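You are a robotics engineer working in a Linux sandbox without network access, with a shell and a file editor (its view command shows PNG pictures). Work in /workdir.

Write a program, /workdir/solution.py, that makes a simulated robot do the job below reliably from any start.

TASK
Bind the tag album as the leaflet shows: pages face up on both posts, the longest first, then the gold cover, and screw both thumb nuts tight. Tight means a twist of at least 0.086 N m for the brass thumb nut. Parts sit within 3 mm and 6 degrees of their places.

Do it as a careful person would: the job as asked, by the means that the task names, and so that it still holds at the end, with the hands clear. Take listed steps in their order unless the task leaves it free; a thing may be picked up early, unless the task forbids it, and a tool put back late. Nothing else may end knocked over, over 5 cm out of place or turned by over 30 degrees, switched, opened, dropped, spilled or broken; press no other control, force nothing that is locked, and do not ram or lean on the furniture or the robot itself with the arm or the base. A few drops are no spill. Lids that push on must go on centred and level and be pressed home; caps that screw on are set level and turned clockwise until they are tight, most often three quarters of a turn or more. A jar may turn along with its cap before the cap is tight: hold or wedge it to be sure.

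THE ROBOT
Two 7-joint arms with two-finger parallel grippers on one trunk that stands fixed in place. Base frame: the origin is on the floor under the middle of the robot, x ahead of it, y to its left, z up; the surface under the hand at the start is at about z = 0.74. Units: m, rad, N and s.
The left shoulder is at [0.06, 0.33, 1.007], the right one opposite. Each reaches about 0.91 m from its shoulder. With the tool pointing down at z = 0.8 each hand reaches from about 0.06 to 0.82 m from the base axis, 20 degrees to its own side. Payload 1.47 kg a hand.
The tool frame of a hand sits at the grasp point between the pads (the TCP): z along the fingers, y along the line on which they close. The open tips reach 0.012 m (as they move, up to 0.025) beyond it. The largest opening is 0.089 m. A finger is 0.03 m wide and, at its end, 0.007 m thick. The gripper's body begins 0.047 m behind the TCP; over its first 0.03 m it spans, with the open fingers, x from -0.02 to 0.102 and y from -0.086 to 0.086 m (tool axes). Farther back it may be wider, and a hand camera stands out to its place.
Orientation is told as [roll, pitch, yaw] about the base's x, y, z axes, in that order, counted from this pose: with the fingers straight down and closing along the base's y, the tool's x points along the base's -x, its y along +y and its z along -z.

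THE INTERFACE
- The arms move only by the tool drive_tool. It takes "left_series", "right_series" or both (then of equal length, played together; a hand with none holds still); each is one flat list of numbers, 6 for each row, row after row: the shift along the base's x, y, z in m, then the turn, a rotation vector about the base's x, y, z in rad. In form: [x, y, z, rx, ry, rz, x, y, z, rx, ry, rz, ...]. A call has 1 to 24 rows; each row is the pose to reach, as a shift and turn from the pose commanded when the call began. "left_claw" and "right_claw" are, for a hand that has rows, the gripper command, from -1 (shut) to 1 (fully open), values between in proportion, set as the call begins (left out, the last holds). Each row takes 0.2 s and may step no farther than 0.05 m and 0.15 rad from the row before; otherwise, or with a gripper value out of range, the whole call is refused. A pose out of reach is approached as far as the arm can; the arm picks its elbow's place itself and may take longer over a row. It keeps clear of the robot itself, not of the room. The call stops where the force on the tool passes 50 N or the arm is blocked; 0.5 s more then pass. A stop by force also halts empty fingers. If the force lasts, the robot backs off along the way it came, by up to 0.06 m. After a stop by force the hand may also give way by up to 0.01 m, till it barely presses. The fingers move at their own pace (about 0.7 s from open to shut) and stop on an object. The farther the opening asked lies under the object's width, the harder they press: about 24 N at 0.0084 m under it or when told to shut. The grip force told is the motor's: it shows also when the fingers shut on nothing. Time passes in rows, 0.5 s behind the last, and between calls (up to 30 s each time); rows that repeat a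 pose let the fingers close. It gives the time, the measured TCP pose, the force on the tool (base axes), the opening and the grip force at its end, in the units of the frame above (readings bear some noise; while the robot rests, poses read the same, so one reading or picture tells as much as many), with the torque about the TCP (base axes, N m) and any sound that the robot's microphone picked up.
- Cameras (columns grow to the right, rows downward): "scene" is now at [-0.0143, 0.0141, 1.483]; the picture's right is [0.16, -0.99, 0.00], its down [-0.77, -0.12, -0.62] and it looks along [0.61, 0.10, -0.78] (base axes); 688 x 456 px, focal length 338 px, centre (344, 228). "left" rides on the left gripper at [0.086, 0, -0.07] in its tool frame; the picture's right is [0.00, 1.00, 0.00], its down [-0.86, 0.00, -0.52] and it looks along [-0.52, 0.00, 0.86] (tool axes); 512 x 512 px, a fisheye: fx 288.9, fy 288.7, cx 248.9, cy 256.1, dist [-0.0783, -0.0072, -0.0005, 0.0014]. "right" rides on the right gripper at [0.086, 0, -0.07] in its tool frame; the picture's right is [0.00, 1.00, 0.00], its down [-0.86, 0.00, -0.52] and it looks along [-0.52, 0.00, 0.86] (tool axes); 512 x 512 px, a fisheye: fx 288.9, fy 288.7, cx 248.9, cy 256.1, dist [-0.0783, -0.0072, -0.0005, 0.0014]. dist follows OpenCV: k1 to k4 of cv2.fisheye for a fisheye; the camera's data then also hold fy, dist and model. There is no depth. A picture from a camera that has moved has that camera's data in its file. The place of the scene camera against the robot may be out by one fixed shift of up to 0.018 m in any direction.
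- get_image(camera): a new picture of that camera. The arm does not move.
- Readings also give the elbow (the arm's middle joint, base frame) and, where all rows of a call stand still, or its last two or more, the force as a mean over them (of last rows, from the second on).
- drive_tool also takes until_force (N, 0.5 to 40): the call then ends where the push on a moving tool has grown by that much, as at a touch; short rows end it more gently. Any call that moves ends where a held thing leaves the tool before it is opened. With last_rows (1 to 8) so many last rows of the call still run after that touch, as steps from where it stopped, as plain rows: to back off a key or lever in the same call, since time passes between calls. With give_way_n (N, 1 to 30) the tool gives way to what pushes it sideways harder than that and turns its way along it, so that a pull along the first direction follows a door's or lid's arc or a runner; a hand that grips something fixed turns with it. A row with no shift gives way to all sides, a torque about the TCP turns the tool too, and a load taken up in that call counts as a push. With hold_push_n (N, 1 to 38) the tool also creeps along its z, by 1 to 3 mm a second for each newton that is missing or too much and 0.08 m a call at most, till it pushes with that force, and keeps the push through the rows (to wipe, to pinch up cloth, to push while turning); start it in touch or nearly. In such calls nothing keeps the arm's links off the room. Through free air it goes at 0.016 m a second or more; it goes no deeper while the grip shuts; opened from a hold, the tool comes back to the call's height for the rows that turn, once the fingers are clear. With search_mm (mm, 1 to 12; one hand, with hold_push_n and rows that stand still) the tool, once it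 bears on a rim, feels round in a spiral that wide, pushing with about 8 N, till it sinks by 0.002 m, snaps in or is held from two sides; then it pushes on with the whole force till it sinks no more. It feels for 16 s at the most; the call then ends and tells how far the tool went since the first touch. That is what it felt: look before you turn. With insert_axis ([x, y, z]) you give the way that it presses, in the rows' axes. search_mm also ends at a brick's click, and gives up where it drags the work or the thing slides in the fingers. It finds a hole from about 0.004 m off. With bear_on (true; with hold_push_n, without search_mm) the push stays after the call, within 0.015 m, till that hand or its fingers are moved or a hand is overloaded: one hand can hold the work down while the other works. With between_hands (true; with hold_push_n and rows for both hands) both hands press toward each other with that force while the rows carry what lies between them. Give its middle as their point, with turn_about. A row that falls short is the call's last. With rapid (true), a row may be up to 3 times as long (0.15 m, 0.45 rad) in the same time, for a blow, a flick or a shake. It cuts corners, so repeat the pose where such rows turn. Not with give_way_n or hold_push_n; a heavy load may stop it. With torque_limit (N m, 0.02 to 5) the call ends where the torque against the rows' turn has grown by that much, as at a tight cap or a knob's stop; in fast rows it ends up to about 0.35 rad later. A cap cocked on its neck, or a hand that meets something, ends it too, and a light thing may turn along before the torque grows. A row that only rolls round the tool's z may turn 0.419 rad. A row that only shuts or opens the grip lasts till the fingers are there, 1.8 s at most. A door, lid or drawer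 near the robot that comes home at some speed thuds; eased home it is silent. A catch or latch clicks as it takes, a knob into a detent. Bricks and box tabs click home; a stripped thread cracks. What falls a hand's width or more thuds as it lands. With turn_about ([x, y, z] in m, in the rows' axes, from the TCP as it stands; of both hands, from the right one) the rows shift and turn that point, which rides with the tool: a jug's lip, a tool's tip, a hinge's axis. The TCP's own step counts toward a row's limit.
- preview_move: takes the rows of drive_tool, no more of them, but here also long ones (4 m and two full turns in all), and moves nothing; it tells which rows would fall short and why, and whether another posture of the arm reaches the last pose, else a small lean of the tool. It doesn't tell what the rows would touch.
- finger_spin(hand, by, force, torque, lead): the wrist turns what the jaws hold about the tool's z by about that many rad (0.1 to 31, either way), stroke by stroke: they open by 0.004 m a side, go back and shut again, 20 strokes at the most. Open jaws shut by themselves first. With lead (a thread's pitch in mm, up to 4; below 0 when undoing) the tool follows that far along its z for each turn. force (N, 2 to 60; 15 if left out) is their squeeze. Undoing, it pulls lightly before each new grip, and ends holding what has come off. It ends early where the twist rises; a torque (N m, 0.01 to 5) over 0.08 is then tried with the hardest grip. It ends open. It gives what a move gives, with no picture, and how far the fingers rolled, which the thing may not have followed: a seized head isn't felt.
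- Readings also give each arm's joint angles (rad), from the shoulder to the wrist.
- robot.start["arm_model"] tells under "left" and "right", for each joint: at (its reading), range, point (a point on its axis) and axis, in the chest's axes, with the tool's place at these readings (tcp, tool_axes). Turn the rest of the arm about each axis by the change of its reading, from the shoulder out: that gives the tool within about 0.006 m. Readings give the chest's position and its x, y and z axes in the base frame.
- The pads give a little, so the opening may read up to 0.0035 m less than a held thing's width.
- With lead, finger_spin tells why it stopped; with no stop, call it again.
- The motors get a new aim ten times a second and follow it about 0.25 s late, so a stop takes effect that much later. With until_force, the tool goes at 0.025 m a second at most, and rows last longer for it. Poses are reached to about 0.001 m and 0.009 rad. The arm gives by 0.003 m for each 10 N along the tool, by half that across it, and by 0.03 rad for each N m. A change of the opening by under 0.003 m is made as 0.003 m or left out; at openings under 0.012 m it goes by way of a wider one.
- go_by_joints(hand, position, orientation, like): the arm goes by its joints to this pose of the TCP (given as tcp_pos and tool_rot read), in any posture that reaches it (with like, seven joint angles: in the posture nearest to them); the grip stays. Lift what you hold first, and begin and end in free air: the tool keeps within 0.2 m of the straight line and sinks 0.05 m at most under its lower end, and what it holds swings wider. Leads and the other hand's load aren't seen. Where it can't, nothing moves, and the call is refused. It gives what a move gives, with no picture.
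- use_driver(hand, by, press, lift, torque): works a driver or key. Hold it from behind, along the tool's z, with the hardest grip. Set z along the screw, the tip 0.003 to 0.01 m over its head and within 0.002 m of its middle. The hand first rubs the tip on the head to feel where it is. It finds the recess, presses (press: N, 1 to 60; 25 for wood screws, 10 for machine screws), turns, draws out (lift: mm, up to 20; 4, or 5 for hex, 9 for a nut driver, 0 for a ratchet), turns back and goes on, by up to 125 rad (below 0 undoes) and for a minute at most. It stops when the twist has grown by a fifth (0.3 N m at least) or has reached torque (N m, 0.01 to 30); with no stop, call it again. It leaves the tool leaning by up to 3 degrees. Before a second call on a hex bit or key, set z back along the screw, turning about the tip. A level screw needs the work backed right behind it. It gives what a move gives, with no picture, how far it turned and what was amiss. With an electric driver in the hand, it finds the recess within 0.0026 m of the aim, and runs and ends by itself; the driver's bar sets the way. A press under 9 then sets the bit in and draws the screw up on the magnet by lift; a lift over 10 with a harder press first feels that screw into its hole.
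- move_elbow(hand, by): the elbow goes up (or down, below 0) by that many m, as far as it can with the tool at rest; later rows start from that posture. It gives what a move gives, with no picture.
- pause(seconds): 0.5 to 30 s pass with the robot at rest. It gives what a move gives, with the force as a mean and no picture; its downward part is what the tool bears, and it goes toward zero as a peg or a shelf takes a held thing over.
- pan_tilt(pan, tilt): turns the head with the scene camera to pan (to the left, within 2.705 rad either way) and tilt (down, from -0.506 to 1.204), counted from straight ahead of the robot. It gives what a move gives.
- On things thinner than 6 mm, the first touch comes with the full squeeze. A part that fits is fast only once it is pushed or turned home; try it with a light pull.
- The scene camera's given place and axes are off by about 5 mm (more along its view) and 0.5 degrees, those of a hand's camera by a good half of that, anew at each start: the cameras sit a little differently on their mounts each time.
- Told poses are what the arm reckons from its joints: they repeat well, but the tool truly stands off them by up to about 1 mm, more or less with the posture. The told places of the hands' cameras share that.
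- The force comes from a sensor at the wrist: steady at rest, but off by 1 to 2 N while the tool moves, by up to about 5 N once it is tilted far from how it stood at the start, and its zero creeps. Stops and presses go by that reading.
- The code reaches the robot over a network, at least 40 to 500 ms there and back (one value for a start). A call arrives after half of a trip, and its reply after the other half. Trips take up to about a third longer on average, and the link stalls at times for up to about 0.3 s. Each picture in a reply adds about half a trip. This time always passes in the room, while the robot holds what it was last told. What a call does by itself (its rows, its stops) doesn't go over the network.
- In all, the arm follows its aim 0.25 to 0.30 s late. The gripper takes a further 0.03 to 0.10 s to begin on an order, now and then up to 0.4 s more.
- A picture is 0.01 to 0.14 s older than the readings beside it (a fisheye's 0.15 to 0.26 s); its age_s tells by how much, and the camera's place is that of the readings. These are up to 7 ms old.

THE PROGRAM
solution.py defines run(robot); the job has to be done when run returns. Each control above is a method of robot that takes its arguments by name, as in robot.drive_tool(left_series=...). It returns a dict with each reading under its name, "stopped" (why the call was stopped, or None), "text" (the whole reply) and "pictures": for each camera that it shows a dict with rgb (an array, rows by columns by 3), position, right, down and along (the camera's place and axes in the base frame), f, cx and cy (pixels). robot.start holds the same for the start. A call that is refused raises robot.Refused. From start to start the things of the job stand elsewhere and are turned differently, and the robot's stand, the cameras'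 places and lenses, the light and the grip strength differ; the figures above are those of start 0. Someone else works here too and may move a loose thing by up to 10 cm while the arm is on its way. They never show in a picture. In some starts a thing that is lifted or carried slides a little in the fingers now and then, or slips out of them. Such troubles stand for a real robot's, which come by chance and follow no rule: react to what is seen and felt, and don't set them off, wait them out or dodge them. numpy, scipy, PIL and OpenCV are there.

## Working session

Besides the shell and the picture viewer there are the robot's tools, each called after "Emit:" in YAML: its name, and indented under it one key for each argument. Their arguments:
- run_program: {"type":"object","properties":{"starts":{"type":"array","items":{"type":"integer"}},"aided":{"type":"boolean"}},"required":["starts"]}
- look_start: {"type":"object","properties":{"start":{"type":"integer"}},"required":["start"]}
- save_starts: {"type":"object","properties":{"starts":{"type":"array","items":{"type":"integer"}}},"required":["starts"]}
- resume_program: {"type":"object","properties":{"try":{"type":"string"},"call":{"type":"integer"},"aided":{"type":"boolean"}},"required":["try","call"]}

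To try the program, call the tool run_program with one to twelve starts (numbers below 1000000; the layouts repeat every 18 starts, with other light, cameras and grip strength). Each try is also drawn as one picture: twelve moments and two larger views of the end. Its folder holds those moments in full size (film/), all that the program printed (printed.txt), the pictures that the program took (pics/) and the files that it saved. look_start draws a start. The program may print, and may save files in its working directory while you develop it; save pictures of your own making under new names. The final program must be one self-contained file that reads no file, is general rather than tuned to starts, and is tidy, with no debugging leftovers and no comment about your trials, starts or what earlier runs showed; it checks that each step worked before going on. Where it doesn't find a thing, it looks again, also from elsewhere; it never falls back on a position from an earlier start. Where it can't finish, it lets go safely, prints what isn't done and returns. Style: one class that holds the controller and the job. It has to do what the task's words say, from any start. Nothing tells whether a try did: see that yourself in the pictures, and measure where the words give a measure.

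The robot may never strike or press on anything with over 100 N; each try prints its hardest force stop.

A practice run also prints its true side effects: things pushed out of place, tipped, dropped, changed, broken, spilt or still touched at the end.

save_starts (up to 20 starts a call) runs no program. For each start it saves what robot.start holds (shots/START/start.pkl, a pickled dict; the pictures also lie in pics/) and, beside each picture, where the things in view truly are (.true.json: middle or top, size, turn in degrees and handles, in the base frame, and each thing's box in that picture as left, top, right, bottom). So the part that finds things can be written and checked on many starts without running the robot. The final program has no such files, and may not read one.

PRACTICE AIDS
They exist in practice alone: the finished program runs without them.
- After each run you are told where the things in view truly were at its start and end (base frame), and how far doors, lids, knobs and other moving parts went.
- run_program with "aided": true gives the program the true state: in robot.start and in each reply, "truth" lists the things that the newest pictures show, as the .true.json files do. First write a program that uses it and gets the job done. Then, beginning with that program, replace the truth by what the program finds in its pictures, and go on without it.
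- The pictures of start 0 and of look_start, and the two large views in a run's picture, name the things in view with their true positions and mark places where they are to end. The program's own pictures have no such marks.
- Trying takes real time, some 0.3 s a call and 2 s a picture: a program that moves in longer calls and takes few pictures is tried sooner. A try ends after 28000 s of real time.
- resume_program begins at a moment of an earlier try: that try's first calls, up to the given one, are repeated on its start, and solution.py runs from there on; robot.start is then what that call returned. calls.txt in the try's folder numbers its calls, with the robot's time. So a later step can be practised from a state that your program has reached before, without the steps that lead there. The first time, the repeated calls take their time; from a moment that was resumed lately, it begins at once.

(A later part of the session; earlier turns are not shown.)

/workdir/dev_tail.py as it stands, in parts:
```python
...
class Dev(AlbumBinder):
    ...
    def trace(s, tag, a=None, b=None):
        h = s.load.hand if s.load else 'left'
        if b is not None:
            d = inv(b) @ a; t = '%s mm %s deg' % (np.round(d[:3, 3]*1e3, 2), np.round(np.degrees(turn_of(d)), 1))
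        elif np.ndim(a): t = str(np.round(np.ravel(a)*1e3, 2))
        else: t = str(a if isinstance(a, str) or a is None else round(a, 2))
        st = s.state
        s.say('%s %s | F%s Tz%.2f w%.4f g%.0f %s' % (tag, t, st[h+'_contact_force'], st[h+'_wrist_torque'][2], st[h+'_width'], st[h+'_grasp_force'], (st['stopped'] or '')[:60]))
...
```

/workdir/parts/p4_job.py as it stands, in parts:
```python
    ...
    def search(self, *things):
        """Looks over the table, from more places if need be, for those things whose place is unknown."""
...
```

Emit:
run_program:
  starts: [173,159,147]
  aided: true

```text
start 173: the program ran to its end; ended at 798 s after 495 calls; force stops 0; side effects: none; picture: runs/046_start173/film.png
truly, at the start (base frame, m): album back middle [0.602, 0.001, 0.751], turned -71.0 degrees; red album page middle [0.518, -0.178, 0.757], turned -92.0 degrees; green album page middle [0.732, 0.147, 0.757], turned -100.0 degrees; white album page middle [0.563, 0.178, 0.757], turned -100.0 degrees; blue album page middle [0.69, -0.183, 0.757], turned -92.0 degrees; pink album page middle [0.648, 0.162, 0.757], turned -100.0 degrees; gold album cover middle [0.604, -0.181, 0.757], turned -92.0 degrees; brass thumb nut middle [0.474, 0.054, 0.747], turned -32.0 degrees; brass thumb nut middle [0.831, 0.218, 0.747], turned -27.0 degrees; page rest middle [0.648, 0.162, 0.748], turned -100.0 degrees; white joy topper middle [0.555, -0.34, 0.765], turned -90.0 degrees; page rest middle [0.604, -0.181, 0.748], turned -92.0 degrees; silver jewel middle [0.63, -0.38, 0.765], turned -90.0 degrees; rainbow trimmings board middle [0.64, -0.34, 0.751], turned -90.0 degrees; thick rainbow tag middle [0.705, -0.307, 0.763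], turned -90.0 degrees; berry sprig middle [0.685, -0.379, 0.765], turned -90.0 degrees
truly, at the end (base frame, m): album back middle [0.598, 0.001, 0.751], turned -71.0 degrees; red album page middle [0.596, 0.007, 0.744], turned -70.0 degrees; green album page middle [0.595, 0.012, 0.746], turned -70.0 degrees; white album page middle [0.594, 0.018, 0.749], turned -70.0 degrees; blue album page middle [0.592, 0.023, 0.751], turned -69.0 degrees; pink album page middle [0.59, 0.027, 0.753], turned -69.0 degrees; gold album cover middle [0.588, 0.032, 0.756], turned -68.0 degrees; brass thumb nut middle [0.562, 0.055, 0.764], turned -163.0 degrees; brass thumb nut middle [0.594, 0.066, 0.764], turned -150.0 degrees; white joy topper middle [0.555, -0.34, 0.765], turned -90.0 degrees; silver jewel middle [0.63, -0.38, 0.765], turned -90.0 degrees; rainbow trimmings board middle [0.64, -0.34, 0.751], turned -90.0 degrees; berry sprig middle [0.685, -0.379, 0.765], turned -90.0 degrees; thick rainbow tag middle [0.705, -0.307, 0.763], turned -90.0 degrees; page rest middle [0.648, 0.162, 0.748], turned -100.0 degrees; page rest middle [0.604, -0.181, 0.748], turned -92.0 degrees
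A thumb nut is tight, at 0.16 N m.
A thumb nut is tight, at 0.16 N m.

start 159: the program ran to its end; ended at 878 s after 519 calls; force stops 0; side effects: none; picture: runs/046_start159/film.png
truly, at the start (base frame, m): album back middle [0.535, -0.055, 0.751], turned -105.0 degrees; red album page middle [0.454, -0.267, 0.757], turned -87.0 degrees; green album page middle [0.637, 0.104, 0.757], turned -92.0 degrees; white album page middle [0.465, 0.111, 0.757], turned -92.0 degrees; blue album page middle [0.626, -0.257, 0.757], turned -87.0 degrees; pink album page middle [0.551, 0.108, 0.757], turned -92.0 degrees; gold album cover middle [0.54, -0.262, 0.757], turned -87.0 degrees; brass thumb nut middle [0.636, 0.007, 0.747], turned -127.0 degrees; brass thumb nut middle [0.62, -0.062, 0.747], turned -88.0 degrees; page rest middle [0.54, -0.262, 0.748], turned -87.0 degrees; white joy topper middle [0.505, -0.44, 0.765], turned -90.0 degrees; rainbow trimmings board middle [0.59, -0.44, 0.751], turned -90.0 degrees; thick rainbow tag middle [0.655, -0.407, 0.763], turned -90.0 degrees; silver jewel middle [0.58, -0.48, 0.765], turned -90.0 degrees; berry sprig middle [0.635, -0.48, 0.765], turned -90.0 degrees; fir sprig middle [0.69, -0.479, 0.765], turned -90.0 degrees
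truly, at the end (base frame, m): album back middle [0.534, -0.051, 0.751], turned -102.0 degrees; red album page middle [0.537, -0.046, 0.744], turned -101.0 degrees; green album page middle [0.537, -0.041, 0.746], turned -102.0 degrees; white album page middle [0.538, -0.036, 0.749], turned -102.0 degrees; blue album page middle [0.536, -0.029, 0.751], turned -104.0 degrees; pink album page middle [0.538, -0.024, 0.753], turned -104.0 degrees; gold album cover middle [0.538, -0.018, 0.756], turned -104.0 degrees; brass thumb nut middle [0.53, 0.014, 0.764], turned 68.0 degrees; brass thumb nut middle [0.563, 0.007, 0.764], turned 113.0 degrees; white joy topper middle [0.505, -0.44, 0.765], turned -90.0 degrees; silver jewel middle [0.58, -0.48, 0.765], turned -90.0 degrees; rainbow trimmings board middle [0.59, -0.44, 0.751], turned -90.0 degrees; berry sprig middle [0.635, -0.48, 0.765], turned -90.0 degrees; page rest middle [0.54, -0.262, 0.748], turned -87.0 degrees; thick rainbow tag middle [0.655, -0.407, 0.763], turned -90.0 degrees; fir sprig middle [0.69, -0.479, 0.765], turned -90.0 degrees
A thumb nut is tight, at 0.18 N m.
Setback: the thumb nut missed its post.
A thumb nut is tight, at 0.19 N m.

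start 147: the program ran to its end; ended at 840 s after 497 calls; force stops 1, the hardest at 50 N; side effects: none; picture: runs/046_start147/film.png
truly, at the start (base frame, m): album back middle [0.585, 0.019, 0.751], turned -102.0 degrees; red album page middle [0.55, -0.173, 0.757], turned -95.0 degrees; green album page middle [0.651, 0.189, 0.757], turned -82.0 degrees; white album page middle [0.481, 0.166, 0.757], turned -82.0 degrees; blue album page middle [0.721, -0.187, 0.757], turned -95.0 degrees; pink album page middle [0.566, 0.177, 0.757], turned -82.0 degrees; gold album cover middle [0.636, -0.18, 0.757], turned -95.0 degrees; brass thumb nut middle [0.667, 0.06, 0.747], turned 154.0 degrees; brass thumb nut middle [0.513, 0.029, 0.747], turned -119.0 degrees; white joy topper middle [0.555, -0.34, 0.765], turned -90.0 degrees; page rest middle [0.636, -0.18, 0.748], turned -95.0 degrees; page rest middle [0.566, 0.177, 0.748], turned -82.0 degrees; rainbow trimmings board middle [0.64, -0.34, 0.751], turned -90.0 degrees; silver jewel middle [0.63, -0.38, 0.765], turned -90.0 degrees; thick rainbow tag middle [0.705, -0.307, 0.763], turned -90.0 degrees; berry sprig middle [0.685, -0.379, 0.765], turned -90.0 degrees
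truly, at the end (base frame, m): album back middle [0.592, 0.023, 0.751], turned -93.0 degrees; red album page middle [0.592, 0.028, 0.744], turned -93.0 degrees; green album page middle [0.593, 0.033, 0.746], turned -93.0 degrees; white album page middle [0.593, 0.039, 0.749], turned -94.0 degrees; blue album page middle [0.592, 0.045, 0.751], turned -95.0 degrees; pink album page middle [0.592, 0.05, 0.753], turned -95.0 degrees; gold album cover middle [0.593, 0.056, 0.756], turned -96.0 degrees; brass thumb nut middle [0.578, 0.087, 0.764], turned -51.0 degrees; brass thumb nut middle [0.612, 0.085, 0.764], turned 89.0 degrees; white joy topper middle [0.555, -0.34, 0.765], turned -90.0 degrees; silver jewel middle [0.63, -0.38, 0.765], turned -90.0 degrees; rainbow trimmings board middle [0.64, -0.34, 0.751], turned -90.0 degrees; page rest middle [0.566, 0.177, 0.748], turned -82.0 degrees; berry sprig middle [0.685, -0.379, 0.765], turned -90.0 degrees; thick rainbow tag middle [0.705, -0.307, 0.763], turned -90.0 degrees; fir sprig middle [0.74, -0.378, 0.765], turned -90.0 degrees
A thumb nut is tight, at 0.16 N m.
A thumb nut is tight, at 0.18 N m.
```

```bash
cd /workdir; grep -n "stopped\|SETBACK" runs/046_start147/trace.txt | cut -c1-230 | grep -v "changed\|torque grew"; echo; sed -n '/nut carried/,$p' runs/046_start147/trace.txt | grep -v " stroke [0-9.]* | F" | cut -c1-220
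```

```text
98: 600.9 stroke 0.63 | F[-0.7, -0.3, -1.9] Tz-0.05 w0.0175 g28 stopped in row 5 (right hand): the force on the tool passed 

 356.4 nut carried q0.88 s0.59 [ 1.   0.5 -1. ] mm [0. 0. 0.] deg | F[-0.5, -0.2, -0.1] Tz0.01 w0.0175 g28 
 363.0    drive left gap [-0.3 -0.2 -2.3] {'until_force': 4.0} F[-0.4, 0.2, 0.2] stopped in row 14 (left hand): the force on the tool changed by as much as was asked; the commanded pose now lies on the row's line, as far
 363.0 nut set [ 0.28 -0.29 -2.69] mm [-0.1 -0.   0. ] deg | F[-0.4, 0.2, 0.2] Tz0.01 w0.0175 g28 stopped in row 14 (left hand): the force on the tool changed
 370.4    drive right gap [ 3.9  0.8 -5.2] {'until_force': 4.0} F[-0.6, -0.9, 0.5] stopped in row 11 (right hand): the force on the tool changed by as much as was asked; the commanded pose now lies on the row's line, as 
 377.6 #45 STACK held alb 586,20 y-102.0 | red 588,25 y-101.0 | gre 589,30 y-101.0 | whi 590,36 y-101.0 | gol 592,52 y-103.0 | R [574.4 -41.2 773.6] F[0.2, -0.8, 9.5]
 382.8 pushes [ 2.81 -1.57 -0.55] | F[-0.3, -0.5, -0.4] Tz0.01 w0.0175 g28 
 382.8 #46 STACK caught alb 586,20 y-102.0 | red 588,25 y-101.0 | gre 589,30 y-101.0 | whi 590,36 y-101.0 | gol 592,52 y-103.0 | R [574.3 -41.2 773.6] F[0.3, -0.6, 9.0]
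 412.3 #47 STACK stroke 8.6 alb 586,20 y-101.0 | red 587,26 y-101.0 | gre 588,30 y-101.0 | whi 589,36 y-101.0 | gol 591,53 y-102.0 | R [574.3 -41.  773.6] F[-0.5, -1.1, 11.1]
 443.3 #48 STACK stroke 17.2 alb 586,20 y-102.0 | red 588,26 y-101.0 | gre 589,31 y-101.0 | whi 590,36 y-101.0 | gol 592,53 y-103.0 | R [574.4 -40.8 773.7] F[-0.3, -0.8, 11.0]
 474.2 #49 STACK stroke 25.8 alb 586,21 y-101.0 | red 587,26 y-100.0 | gre 588,31 y-100.0 | whi 589,37 y-100.0 | gol 591,53 y-102.0 | R [574.3 -40.6 773.7] F[-0.2, -0.9, 11.0]
 489.7 #50 STACK stroke 30.1 alb 586,20 y-102.0 | red 588,26 y-101.0 | gre 589,31 y-101.0 | whi 590,37 y-101.0 | gol 592,53 y-103.0 | R [574.4 -40.6 773.7] F[-0.1, -0.7, 10.9]
 497.9 #51 STACK stroke 32.3 alb 586,21 y-101.0 | red 587,26 y-101.0 | gre 588,31 y-100.0 | whi 589,37 y-101.0 | gol 591,53 y-102.0 | R [574.4 -40.6 773.7] F[-0.3, -0.9, 11.2]
 505.7 #52 STACK stroke 33.8 alb 586,20 y-101.0 | red 588,26 y-101.0 | gre 589,30 y-101.0 | whi 590,36 y-101.0 | gol 592,53 y-102.0 | R [574.4 -41.2 774.1] F[0.1, -1.2, 0.7]
 511.0 #53 STACK before tighten alb 586,20 y-101.0 | red 588,26 y-101.0 | gre 589,30 y-101.0 | whi 590,36 y-101.0 | gol 592,53 y-102.0 | R [574.4 -40.7 774.1] F[-0.3, -1.3, 1.1]
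 527.5 twists [0.13 0.09 0.13 0.13 0.16 0.15 0.12 0.08 0.05] | F[0.1, 0.0, -0.3] Tz0.06 w0.0175 g28 
 527.5 #54 STACK after tighten alb 586,20 y-101.0 | red 588,26 y-101.0 | gre 589,30 y-101.0 | whi 590,36 y-101.0 | gol 592,53 y-102.0 | R [574.3 -40.8 773.7] F[-0.4, -0.7, 10.1]
 550.5 #57 note thumb nut (array([0.6686, 0.0593, 0.7397]), array([0., 0.]))
 560.2 #58 note thumb nut (array([0.6671, 0.0589, 0.7397]), array([0., 0.]))
 560.2 take thumb nut left screw x0.000 lean 0.00
 567.6 took None | F[-0.5, 0.3, 0.3] Tz0.00 w0.0175 g28 
 572.8 nut carried q0.90 s0.62 [ 1.17  0.66 -1.  ] mm [ 0.  0. -0.] deg | F[-0.4, -0.1, -0.3] Tz0.00 w0.0175 g28 
 578.5    drive left gap [-0.1 -0.1 -3.7] {'until_force': 4.0} F[0.0, -0.5, -0.2] stopped in row 13 (left hand): the force on the tool changed by as much as was asked; the commanded pose now lies on the row's line, as fa
 578.5 nut set [ 0.01 -0.07 -1.28] mm [0.1 0.1 0.1] deg | F[0.0, -0.5, -0.2] Tz0.00 w0.0175 g28 stopped in row 13 (left hand): the force on the tool changed
 585.4    drive right gap [ 3.9  0.1 -5.6] {'until_force': 4.0} F[-0.6, -1.1, 0.5] stopped in row 11 (right hand): the force on the tool changed by as much as was asked; the commanded pose now lies on the row's line, as 
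 592.5 #61 STACK held alb 583,20 y-101.0 | red 584,26 y-100.0 | gre 585,31 y-100.0 | whi 586,37 y-100.0 | gol 588,53 y-102.0 | R [568.3 -41.5 773.9] F[-0.3, -1.2, 9.6]
 597.7 pushes [3.2  0.09 1.3 ] | F[-0.3, 1.4, -0.8] Tz0.00 w0.0180 g28 
 597.7 #62 STACK caught alb 583,21 y-101.0 | red 584,26 y-100.0 | gre 585,31 y-100.0 | whi 586,37 y-100.0 | gol 588,53 y-102.0 | R [568.3 -41.4 773.8] F[-0.1, -0.9, 9.3]
 626.8 #63 STACK stroke 4.1 alb 590,21 y-95.0 | red 591,27 y-94.0 | gre 592,32 y-95.0 | whi 592,37 y-95.0 | gol 592,54 y-97.0 | R [571.4 -41.3 772.7] F[-0.8, -1.5, 10.9]
 653.0 #64 STACK stroke 8.7 alb 590,21 y-95.0 | red 591,27 y-94.0 | gre 592,32 y-94.0 | whi 592,37 y-95.0 | gol 592,54 y-97.0 | R [571.4 -41.1 772.7] F[-0.7, -1.1, 11.1]
 679.0 #65 STACK stroke 13.3 alb 590,22 y-95.0 | red 590,27 y-94.0 | gre 591,33 y-94.0 | whi 592,38 y-95.0 | gol 592,55 y-97.0 | R [571.3 -40.8 772.7] F[-0.7, -1.0, 11.2]
 705.1 #66 STACK stroke 18.0 alb 589,22 y-95.0 | red 590,28 y-94.0 | gre 591,33 y-94.0 | whi 591,38 y-95.0 | gol 591,55 y-97.0 | R [571.3 -40.7 772.8] F[-0.5, -0.9, 10.7]
 731.2 #67 STACK stroke 22.6 alb 589,22 y-94.0 | red 590,28 y-93.0 | gre 591,33 y-94.0 | whi 591,38 y-94.0 | gol 591,55 y-96.0 | R [571.2 -40.4 772.8] F[-0.4, -0.7, 10.8]
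 759.8 #68 STACK stroke 27.2 alb 589,23 y-94.0 | red 590,28 y-93.0 | gre 590,33 y-94.0 | whi 591,39 y-94.0 | gol 590,56 y-96.0 | R [571.2 -40.3 772.9] F[-0.3, -0.5, 10.9]
 773.8 #69 STACK stroke 29.5 alb 588,23 y-94.0 | red 589,28 y-93.0 | gre 590,34 y-93.0 | whi 590,39 y-94.0 | gol 590,56 y-96.0 | R [571.  -39.9 772.8] F[-0.3, -0.3, 10.7]
 780.8 #70 STACK stroke 30.7 alb 589,23 y-94.0 | red 589,29 y-93.0 | gre 590,34 y-93.0 | whi 590,39 y-94.0 | gol 590,56 y-96.0 | R [571.  -39.9 772.8] F[-0.6, -0.4, 10.9]
 787.4 #71 STACK stroke 31.8 alb 588,23 y-94.0 | red 589,29 y-93.0 | gre 590,34 y-93.0 | whi 590,39 y-94.0 | gol 590,56 y-96.0 | R [571.  -39.8 772.8] F[-0.4, -0.3, 10.5]
 794.3 #72 STACK stroke 33.0 alb 588,23 y-94.0 | red 589,29 y-93.0 | gre 590,34 y-93.0 | whi 590,39 y-94.0 | gol 590,56 y-96.0 | R [571.  -39.9 772.8] F[-0.3, -0.2, 10.6]
 801.3 #73 STACK stroke 34.1 alb 588,23 y-94.0 | red 589,29 y-93.0 | gre 590,34 y-93.0 | whi 590,39 y-94.0 | gol 590,56 y-96.0 | R [571.  -39.9 772.8] F[-0.4, -0.5, 10.9]
 808.5 #74 STACK stroke 34.8 alb 590,23 y-92.0 | red 591,29 y-92.0 | gre 592,34 y-92.0 | whi 592,39 y-93.0 | gol 591,56 y-95.0 | R [571.1 -40.1 773.8] F[-0.7, -1.3, 1.8]
 813.0 #75 STACK before tighten alb 590,23 y-92.0 | red 591,29 y-92.0 | gre 592,34 y-92.0 | whi 592,39 y-93.0 | gol 591,56 y-95.0 | R [571.1 -39.8 773.7] F[-0.1, -0.5, 2.4]
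 828.5    drive left gap [-0.  -2.3  0.5] {} F[1.1, 2.1, -0.3] None
 828.5 twists [0.16 0.15 0.16 0.17 0.09 0.06 0.09 0.07 0.18] | F[1.1, 2.1, -0.3] Tz0.19 w0.0180 g28 
 828.5 #76 STACK after tighten alb 592,23 y-93.0 | red 592,28 y-93.0 | gre 593,33 y-93.0 | whi 593,39 y-94.0 | gol 593,56 y-96.0 | R [573.7 -40.2 772.8] F[-0.4, -1.5, 9.4]
```

```bash
cd /workdir && for s in 173 159; do echo == $s; grep "STACK\|SETBACK\|nut set\|pushes\|nut carried" runs/046_start$s/trace.txt | sed 's/ | gre[^|]*//; s/STACK //' | cut -c1-190; done
```

```text
== 173
 369.0 nut carried q0.94 s0.61 [ 0.34  0.16 -1.  ] mm [-0. -0. -0.] deg | F[-0.2, 0.1, -0.1] Tz0.00 w0.0181 g28 
 375.2 nut set [-0.16  0.6  -2.76] mm [0.2 0.1 0.1] deg | F[0.2, 0.4, 3.2] Tz0.00 w0.0181 g28 
 390.2 #46 held alb 602,2 y-72.0 | red 600,7 y-71.0| whi 598,18 y-71.0 | gol 593,33 y-69.0 | R [622.2 -55.9 773.7] F[-0.1, -0.3, 10.3]
 394.9 pushes [ 2.58 -2.44 -0.73] | F[0.5, -0.6, -0.2] Tz0.00 w0.0181 g28 
 394.9 #47 caught alb 602,2 y-72.0 | red 600,7 y-71.0| whi 598,18 y-71.0 | gol 593,33 y-69.0 | R [622.3 -55.9 773.7] F[-0.2, -0.5, 10.2]
 419.4 #48 stroke 8.6 alb 602,2 y-72.0 | red 601,8 y-71.0| whi 598,19 y-71.0 | gol 593,34 y-69.0 | R [622.3 -55.9 773.7] F[0.2, -0.1, 10.0]
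 450.3 #49 stroke 17.2 alb 602,2 y-72.0 | red 601,8 y-71.0| whi 598,19 y-71.0 | gol 593,34 y-69.0 | R [622.3 -55.9 773.8] F[0.1, 0.0, 10.1]
 479.3 #50 stroke 25.9 alb 602,2 y-72.0 | red 600,8 y-71.0| whi 598,19 y-71.0 | gol 593,34 y-69.0 | R [622.3 -55.9 773.8] F[0.2, -0.2, 10.2]
 493.9 #51 stroke 30.2 alb 602,2 y-71.0 | red 600,8 y-71.0| whi 598,18 y-71.0 | gol 593,33 y-69.0 | R [622.3 -55.9 773.8] F[0.0, -0.3, 10.5]
 501.2 #52 stroke 32.3 alb 602,2 y-71.0 | red 600,7 y-71.0| whi 598,18 y-70.0 | gol 592,33 y-68.0 | R [622.3 -55.9 773.8] F[0.1, -0.3, 10.2]
 508.7 #53 stroke 33.7 alb 602,1 y-71.0 | red 600,7 y-70.0| whi 597,18 y-70.0 | gol 592,33 y-68.0 | R [622.3 -56.5 774. ] F[0.5, -0.4, 0.4]
 513.2 #54 before tighten alb 602,2 y-71.0 | red 600,7 y-71.0| whi 598,18 y-70.0 | gol 592,33 y-68.0 | R [622.2 -56.2 774. ] F[0.5, -0.8, 0.6]
 526.8 #55 after tighten alb 602,2 y-71.0 | red 600,7 y-71.0| whi 598,18 y-70.0 | gol 592,33 y-68.0 | R [622.2 -56.2 773.6] F[-0.7, -0.7, 9.6]
 566.8 nut carried q0.96 s0.63 [-0.    0.17  0.  ] mm [-0. -0. -0.] deg | F[-0.1, -0.1, 0.0] Tz0.01 w0.0176 g27 
 572.4 nut set [ 0.17  0.04 -1.57] mm [ 0.1 -0.1  0. ] deg | F[-0.2, -0.2, 0.5] Tz0.00 w0.0176 g27 stopped in row 13 (left hand): the force on the tool changed
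 588.1 #62 held alb 600,1 y-72.0 | red 598,7 y-71.0| whi 596,18 y-71.0 | gol 591,33 y-69.0 | R [624.8 -54.2 773.7] F[0.4, -0.5, 10.1]
 592.8 pushes [ 2.63 -2.33 -0.55] | F[0.5, -0.4, -0.2] Tz0.00 w0.0176 g28 
 592.8 #63 caught alb 600,1 y-72.0 | red 598,7 y-71.0| whi 596,18 y-71.0 | gol 591,33 y-69.0 | R [624.8 -54.2 773.7] F[0.3, -0.4, 10.1]
 613.2 #64 stroke 5.6 alb 600,1 y-72.0 | red 598,7 y-71.0| whi 596,18 y-71.0 | gol 591,33 y-69.0 | R [624.7 -54.  773.7] F[0.3, -0.2, 10.0]
 638.3 #65 stroke 10.2 alb 599,1 y-71.0 | red 597,7 y-70.0| whi 595,18 y-70.0 | gol 589,33 y-68.0 | R [624.4 -53.6 773.7] F[0.0, 0.3, 9.9]
 662.5 #66 stroke 14.8 alb 599,1 y-71.0 | red 597,7 y-70.0| whi 595,18 y-70.0 | gol 589,33 y-68.0 | R [624.4 -53.6 773.9] F[-0.4, 0.0, 10.5]
 686.7 #67 stroke 19.5 alb 599,1 y-71.0 | red 597,7 y-70.0| whi 595,18 y-70.0 | gol 589,33 y-68.0 | R [624.5 -53.7 773.9] F[0.1, 0.4, 9.8]
 711.2 #68 stroke 24.1 alb 599,1 y-71.0 | red 597,7 y-70.0| whi 594,18 y-70.0 | gol 589,33 y-68.0 | R [624.6 -53.8 773.9] F[0.3, 0.3, 9.7]
 735.6 #69 stroke 28.7 alb 599,1 y-71.0 | red 597,7 y-70.0| whi 595,18 y-70.0 | gol 589,33 y-68.0 | R [624.7 -54.  773.9] F[0.2, 0.1, 9.5]
 741.8 #70 stroke 29.8 alb 599,1 y-71.0 | red 597,7 y-70.0| whi 595,18 y-70.0 | gol 589,33 y-68.0 | R [624.6 -53.9 773.9] F[0.3, 0.3, 9.4]
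 748.0 #71 stroke 31.0 alb 599,1 y-71.0 | red 597,7 y-70.0| whi 595,18 y-70.0 | gol 589,33 y-68.0 | R [624.6 -53.8 773.9] F[0.0, 0.4, 9.5]
 754.1 #72 stroke 32.2 alb 598,1 y-70.0 | red 597,7 y-70.0| whi 594,18 y-70.0 | gol 588,33 y-68.0 | R [624.5 -53.7 773.9] F[-0.1, 0.6, 9.8]
 760.4 #73 stroke 33.3 alb 599,1 y-70.0 | red 597,7 y-70.0| whi 594,18 y-70.0 | gol 588,33 y-68.0 | R [624.5 -53.8 773.9] F[-0.2, 0.3, 10.0]
 766.6 #74 stroke 34.1 alb 599,1 y-70.0 | red 597,7 y-69.0| whi 595,18 y-69.0 | gol 589,33 y-67.0 | R [624.8 -54.  774.1] F[0.4, 0.0, 0.3]
 771.0 #75 before tighten alb 600,1 y-70.0 | red 597,7 y-70.0| whi 595,18 y-69.0 | gol 589,33 y-67.0 | R [624.8 -53.9 774.1] F[0.6, -0.3, 0.9]
 787.8 #76 after tighten alb 600,1 y-70.0 | red 597,7 y-70.0| whi 595,18 y-69.0 | gol 589,33 y-67.0 | R [624.9 -53.9 773.7] F[-1.1, -0.7, 11.0]
== 159
 347.7 nut carried q0.92 s0.59 [ 1.84  0.01 -2.  ] mm [-0. -0.  0.] deg | F[-0.2, -0.3, -0.5] Tz0.00 w0.0178 g28 
 354.4 nut set [-0.37  0.39 -2.99] mm [ 0.2  0.2 -0.2] deg | F[0.2, -0.6, -0.2] Tz0.00 w0.0175 g28 stopped in row 14 (left hand): the force on the tool changed
 367.1 #45 held alb 536,-53 y-104.0 | red 539,-48 y-103.0| whi 540,-38 y-104.0 | gol 542,-21 y-107.0 | R [ 519.6 -113.9  774. ] F[0.5, 0.0, 10.4]
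 372.2 pushes [ 1.91 -2.69 -1.24] | F[0.1, -1.3, -1.0] Tz-0.01 w0.0175 g28 
 372.2 #46 caught alb 536,-53 y-104.0 | red 539,-48 y-103.0| whi 540,-38 y-104.0 | gol 541,-21 y-107.0 | R [ 519.5 -113.9  774. ] F[0.5, -0.1, 10.5]
 398.1 #47 stroke 8.6 alb 536,-53 y-104.0 | red 538,-48 y-103.0| whi 540,-38 y-104.0 | gol 541,-21 y-107.0 | R [ 519.3 -114.   774. ] F[0.1, -0.3, 10.5]
 429.1 #48 stroke 17.2 alb 535,-53 y-104.0 | red 538,-48 y-103.0| whi 540,-38 y-104.0 | gol 541,-20 y-107.0 | R [ 519.3 -113.9  774.1] F[0.3, 0.3, 10.4]
 459.6 #49 stroke 25.9 alb 535,-53 y-103.0 | red 538,-48 y-103.0| whi 540,-37 y-104.0 | gol 541,-20 y-106.0 | R [ 519.3 -113.8  774.1] F[0.0, 0.0, 10.6]
 475.1 #50 stroke 30.2 alb 535,-53 y-103.0 | red 538,-48 y-102.0| whi 539,-37 y-103.0 | gol 540,-20 y-106.0 | R [ 519.2 -113.9  774.2] F[-0.4, -0.2, 11.2]
 483.0 #51 stroke 32.3 alb 535,-53 y-103.0 | red 538,-48 y-102.0| whi 539,-37 y-103.0 | gol 540,-20 y-106.0 | R [ 519.3 -113.9  774.2] F[0.1, -0.1, 10.5]
 490.8 #52 stroke 33.8 alb 535,-53 y-103.0 | red 538,-48 y-102.0| whi 539,-37 y-103.0 | gol 540,-20 y-106.0 | R [ 519.3 -114.3  774.5] F[0.4, -0.4, 1.2]
 496.0 #53 before tighten alb 535,-53 y-103.0 | red 538,-48 y-102.0| whi 539,-37 y-103.0 | gol 540,-20 y-106.0 | R [ 519.3 -114.   774.5] F[0.0, -0.9, 1.4]
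 510.1 #54 after tighten alb 535,-53 y-103.0 | red 538,-48 y-102.0| whi 539,-37 y-103.0 | gol 540,-20 y-106.0 | R [ 519.3 -114.1  774.2] F[-0.7, -0.8, 11.2]
 553.7 nut carried q0.96 s0.63 [ 1.33  0.   -2.  ] mm [-0.  0. -0.] deg | F[-0.6, -0.6, -1.4] Tz0.00 w0.0175 g28 
 559.7 nut set [-0.23  0.13 -1.63] mm [-0.1 -0.1  0.2] deg | F[-0.3, -0.8, -0.8] Tz0.01 w0.0175 g28 stopped in row 13 (left hand): the force on the tool changed
 571.9 #61 held alb 533,-54 y-104.0 | red 536,-49 y-103.0| whi 538,-38 y-104.0 | gol 539,-21 y-107.0 | R [ 512.1 -110.6  774.2] F[-1.2, -0.4, 11.2]
 577.0 pushes [-0.59 -0.68 -0.8 ] | F[-0.8, -0.6, -1.3] Tz0.00 w0.0175 g28 
 577.0 #62 caught alb 533,-54 y-104.0 | red 536,-49 y-103.0| whi 538,-38 y-104.0 | gol 539,-21 y-107.0 | R [ 512.1 -110.6  774.2] F[-1.4, -0.5, 11.7]
 582.2 pushes [-0.68 -0.87 -0.65] | F[-0.6, -0.5, -1.2] Tz0.00 w0.0175 g28 
 582.2 #63 caught alb 533,-54 y-104.0 | red 536,-49 y-103.0| whi 538,-38 y-104.0 | gol 539,-21 y-107.0 | R [ 512.1 -110.6  774.2] F[-1.3, -0.5, 11.7]
 582.2 #63 SETBACK the thumb nut missed its post
 635.1 nut carried q0.98 s0.60 [ 0.67  0.   -1.  ] mm [-0.  0.  0.] deg | F[-0.7, -0.4, -0.8] Tz-0.01 w0.0175 g27 
 641.3 nut set [ 0.39  0.66 -2.1 ] mm [ 0.2 -0.  -0. ] deg | F[-0.6, -0.4, -0.3] Tz0.00 w0.0175 g28 stopped in row 14 (left hand): the force on the tool changed
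 654.9 #70 held alb 532,-52 y-104.0 | red 535,-47 y-104.0| whi 536,-37 y-105.0 | gol 538,-20 y-107.0 | R [ 509.  -111.9  773.9] F[-1.3, -0.7, 11.5]
 660.0 pushes [ 2.23 -2.51 -0.98] | F[-0.1, -1.0, -1.2] Tz-0.01 w0.0175 g28 
 660.0 #71 caught alb 532,-52 y-104.0 | red 535,-47 y-104.0| whi 536,-37 y-104.0 | gol 538,-20 y-107.0 | R [ 509.  -111.8  773.9] F[-1.2, -0.7, 11.6]
 683.0 #72 stroke 5.6 alb 532,-52 y-104.0 | red 535,-47 y-104.0| whi 537,-36 y-105.0 | gol 538,-19 y-107.0 | R [ 509.2 -111.3  773.9] F[-0.7, -0.3, 11.1]
 709.0 #73 stroke 10.2 alb 531,-51 y-104.0 | red 534,-46 y-103.0| whi 536,-35 y-104.0 | gol 537,-18 y-107.0 | R [ 509.2 -110.7  773.9] F[-0.8, 0.6, 11.1]
 735.0 #74 stroke 14.8 alb 531,-51 y-103.0 | red 534,-45 y-102.0| whi 535,-35 y-103.0 | gol 536,-18 y-106.0 | R [ 509.2 -110.7  773.9] F[-0.7, 0.6, 10.6]
 761.0 #75 stroke 19.5 alb 531,-51 y-103.0 | red 533,-46 y-102.0| whi 535,-35 y-103.0 | gol 536,-18 y-106.0 | R [ 509.2 -111.1  773.9] F[-1.1, 0.1, 11.1]
 787.2 #76 stroke 24.1 alb 531,-51 y-103.0 | red 534,-46 y-102.0| whi 535,-35 y-103.0 | gol 536,-18 y-106.0 | R [ 509.5 -111.4  774.1] F[-1.0, 0.0, 10.5]
 813.1 #77 stroke 28.7 alb 531,-51 y-103.0 | red 533,-46 y-102.0| whi 535,-35 y-103.0 | gol 536,-18 y-105.0 | R [ 509.4 -111.3  774.1] F[-1.2, -0.1, 10.8]
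 820.1 #78 stroke 29.9 alb 531,-51 y-103.0 | red 533,-46 y-102.0| whi 535,-35 y-103.0 | gol 536,-18 y-106.0 | R [ 509.4 -111.4  774.1] F[-1.3, -0.1, 11.0]
 827.0 #79 stroke 31.0 alb 531,-51 y-103.0 | red 533,-46 y-102.0| whi 535,-35 y-103.0 | gol 536,-18 y-105.0 | R [ 509.4 -111.4  774.1] F[-1.4, -0.3, 11.2]
 833.8 #80 stroke 32.2 alb 531,-51 y-103.0 | red 533,-46 y-102.0| whi 535,-35 y-103.0 | gol 536,-18 y-105.0 | R [ 509.4 -111.4  774.1] F[-1.2, -0.2, 10.9]
 840.5 #81 stroke 33.3 alb 530,-51 y-102.0 | red 533,-45 y-101.0| whi 534,-35 y-102.0 | gol 535,-18 y-105.0 | R [ 509.4 -111.3  774.1] F[-2.0, -0.4, 11.7]
 847.4 #82 stroke 34.2 alb 532,-51 y-100.0 | red 535,-45 y-99.0| whi 536,-35 y-100.0 | gol 536,-18 y-103.0 | R [ 509.5 -111.8  774.4] F[0.0, -0.7, 0.8]
 852.2 #83 before tighten alb 532,-51 y-100.0 | red 535,-46 y-100.0| whi 536,-35 y-100.0 | gol 536,-18 y-103.0 | R [ 509.4 -111.5  774.4] F[-0.5, -1.4, 1.5]
 866.4 #84 after tighten alb 534,-51 y-102.0 | red 537,-46 y-101.0| whi 538,-36 y-102.0 | gol 538,-18 y-105.0 | R [ 511.3 -112.2  773.4] F[-0.6, -1.2, 10.8]
```

```bash
cd /workdir
cat > t38.py <<'E'
import glob,re,numpy as np
rows=[]
for r in sorted(glob.glob('runs/0*_start*')):
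    if r[5:8] not in('023','031','044','046'):continue
    try:L=open(r+'/trace.txt').read().splitlines()
    except: continue
    n=0
    for i,l in enumerate(L):
        if l[7:].startswith('nut set'):
            v=[float(x) for x in re.findall(r'-?\d+\.\d*',l[7:].split('mm')[0])]
            F=eval(re.search(r'F(\[.*?\])',l)[1]);p=None;st=None
            for m in L[i+1:i+25]:
                if m[7:].startswith('pushes') and p is None:p=[float(x) for x in re.findall(r'-?\d+\.\d*',m[7:].split('|')[0])]
                if m[7:].startswith('stroke') or 'SETBACK' in m: st=m[7:];break
            second=any(x[7:].startswith('stroke') for x in L[:i])
            rows.append((p[0]-p[1] if p else -1,r[5:].replace('_start','_'),int(second)+1,v,F[2],'stopped' in l,p,st))
rows.sort(key=lambda x:x[0]);print(len(rows))
for k,x in enumerate(rows):
    if k<22 or 'stopped' in (x[7] or ''): print('%.1f'%x[0],*x[1:7],(x[7] or '')[:85])
for n in(1,2):
    z=np.array([x[3][2] for x in rows if x[2]==n]);print(n,len(z),np.round(np.percentile(z,[0,10,25,50,75,90,100]),1), 'stopped',sum(x[5] for x in rows if x[2]==n),'Fz>1.5',sum(x[4]>1.5 for x in rows if x[2]==n))
E
python3 t38.py; grep -n " 59[0-9]\.\| 60[0-3]\.\| 57[2-9]\." runs/046_start147/calls.txt; sed -n 96,104p runs/046_start147/trace.txt | cut -c1-200
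```

```text
81
-0.1 031_141 2 [0.18, 0.25, -0.53] 0.2 True [-0.54, -0.45, -0.4] #62 SETBACK the thumb nut missed its post
-0.0 031_141 2 [0.38, 0.22, -0.37] -0.1 True [-0.38, -0.35, -0.35] #67 SETBACK the thumb nut missed its post
-0.0 031_141 2 [0.54, 0.51, -0.48] 0.5 True [-0.15, -0.12, -0.15] #52 SETBACK the thumb nut missed its post
0.0 031_141 2 [0.04, 0.47, -0.3] -0.1 True [-0.26, -0.26, -0.36] #72 SETBACK the thumb nut missed its post
0.1 046_159 2 [-0.23, 0.13, -1.63] -0.8 True [-0.59, -0.68, -0.8] #63 SETBACK the thumb nut missed its post
0.1 031_141 2 [0.18, 0.46, -0.58] 0.4 True [-0.32, -0.42, -0.42] #57 SETBACK the thumb nut missed its post
2.8 031_146 2 [-0.37, 0.29, -2.92] 0.4 True [-0.01, -2.84, -2.81] stroke 1.0 | F[-1.0, -0.4, -1.7] Tz-0.09 w0.0175 g21 stopped in row 6 (right hand): t
3.1 046_147 2 [0.01, -0.07, -1.28] -0.2 True [3.2, 0.09, 1.3] stroke 0.63 | F[-0.7, -0.3, -1.9] Tz-0.05 w0.0175 g28 stopped in row 5 (right hand): 
3.3 031_150 1 [0.16, 0.62, -2.19] 0.3 True [-0.6, -3.91, -2.8] stroke 2.15 | F[1.2, 3.4, -1.8] Tz0.01 w0.0176 g21 
4.2 023_129 1 [0.16, 0.37, -1.9] 0.3 True [3.13, -1.05, -0.02] stroke 2.15 | F[-0.5, 1.7, -0.4] Tz0.01 w0.0176 g28 
4.3 031_146 1 [0.15, 0.36, -2.32] 0.3 True [2.44, -1.82, -0.6] stroke 2.16 | F[0.8, 2.3, -0.4] Tz0.01 w0.0175 g21 
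4.3 031_147 1 [0.25, 0.08, -3.03] 0.6 True [2.74, -1.52, -0.61] stroke 2.15 | F[-0.7, 2.4, -0.9] Tz0.00 w0.0175 g28 
4.3 031_148 1 [0.42, 0.28, -2.14] -0.1 True [2.95, -1.32, -0.29] stroke 2.15 | F[-0.3, 2.1, -1.3] Tz0.01 w0.0177 g21 
4.3 031_145 1 [-0.11, -0.3, -2.1] 0.4 True [2.46, -1.86, -0.69] stroke 2.15 | F[-0.5, 2.9, -0.6] Tz0.01 w0.0176 g28 
4.4 046_147 1 [0.28, -0.29, -2.69] 0.2 True [2.81, -1.57, -0.55] stroke 2.15 | F[-1.0, 1.5, -1.0] Tz-0.01 w0.0175 g27 
4.4 044_154 1 [-0.1, 0.06, -0.91] 0.3 True [2.02, -2.37, -1.24] stroke 2.15 | F[-1.2, 2.0, 0.0] Tz-0.01 w0.0179 g28 
4.4 031_141 1 [-0.03, 0.17, -1.91] 0.4 True [2.69, -1.74, -0.7] stroke 2.15 | F[0.0, 0.6, -0.9] Tz-0.01 w0.0175 g28 
4.5 023_130 2 [0.02, 0.2, -1.32] 0.5 True [2.73, -1.8, -0.19] stroke 2.15 | F[-0.9, 2.9, -0.1] Tz0.00 w0.0176 g26 
4.5 044_153 2 [-0.14, 0.17, -1.98] 0.6 True [1.94, -2.61, -1.08] stroke 2.15 | F[0.1, -0.1, -1.0] Tz-0.01 w0.0179 g28 
4.6 023_127 1 [-0.23, 0.41, -1.6] 0.5 True [2.72, -1.84, -0.44] stroke 2.15 | F[0.2, 2.8, -0.1] Tz0.00 w0.0175 g28 
4.6 031_148 2 [0.27, 0.32, -1.31] -0.1 True [3.03, -1.55, -0.02] stroke 2.15 | F[-0.5, 2.2, -1.0] Tz0.00 w0.0177 g21 
4.6 044_152 1 [0.24, 0.01, -2.44] 0.4 True [2.54, -2.05, -0.69] stroke 2.15 | F[-0.9, 2.4, -0.2] Tz-0.02 w0.0175 g28 
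1 38 [-3.2 -2.8 -2.4 -1.9 -1.5 -1.4 -0.9] stopped 37 Fz>1.5 1
2 43 [-3.6 -2.8 -2.1 -1.6 -1.3 -0.7 -0.3] stopped 41 Fz>1.5 1
318:318 572.8 s pause
319:319 573.1 s get_image
320:320 575.2 s drive_tool
321:321 578.5 s drive_tool
327:327 590.1 s drive_tool
328:328 591.3 s drive_tool
329:329 592.5 s drive_tool
330:330 592.8 s get_image
331:331 594.5 s drive_tool
332:332 596.1 s drive_tool
333:333 597.7 s drive_tool
334:334 597.9 s get_image
335:335 599.2 s drive_tool
336:336 600.9 s drive_tool
337:337 602.2 s drive_tool
338:338 603.6 s drive_tool
 597.7 pushes [3.2  0.09 1.3 ] | F[-0.3, 1.4, -0.8] Tz0.00 w0.0180 g28 
 597.7 #62 STACK caught alb 583,21 y-101.0 | red 584,26 y-100.0 | gre 585,31 y-100.0 | whi 586,37 y-100.0 | gol 588,53 y-102.0 | R [568.3 -41.4 773.8] F[-0.1, -0.9, 9.3]
 600.9 stroke 0.63 | F[-0.7, -0.3, -1.9] Tz-0.05 w0.0175 g28 stopped in row 5 (right hand): the force on the tool passed 
 614.0 stroke 1.78 | F[-0.7, 2.9, 0.0] Tz-0.01 w0.0180 g28 
 620.4 stroke 2.94 | F[0.0, -0.1, -0.1] Tz0.02 w0.0180 g28 
 626.8 stroke 4.09 | F[-0.6, -0.4, -0.1] Tz0.01 w0.0180 g29 
 626.8 #63 STACK stroke 4.1 alb 590,21 y-95.0 | red 591,27 y-94.0 | gre 592,32 y-95.0 | whi 592,37 y-95.0 | gol 592,54 y-97.0 | R [571.4 -41.3 772.7] F[-0.8, -1.5, 10.9]
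 633.7 stroke 5.25 | F[-0.9, -0.5, -0.4] Tz0.00 w0.0180 g28 
 640.1 stroke 6.4 | F[-2.1, 0.7, -0.1] Tz-0.02 w0.0180 g28 
```

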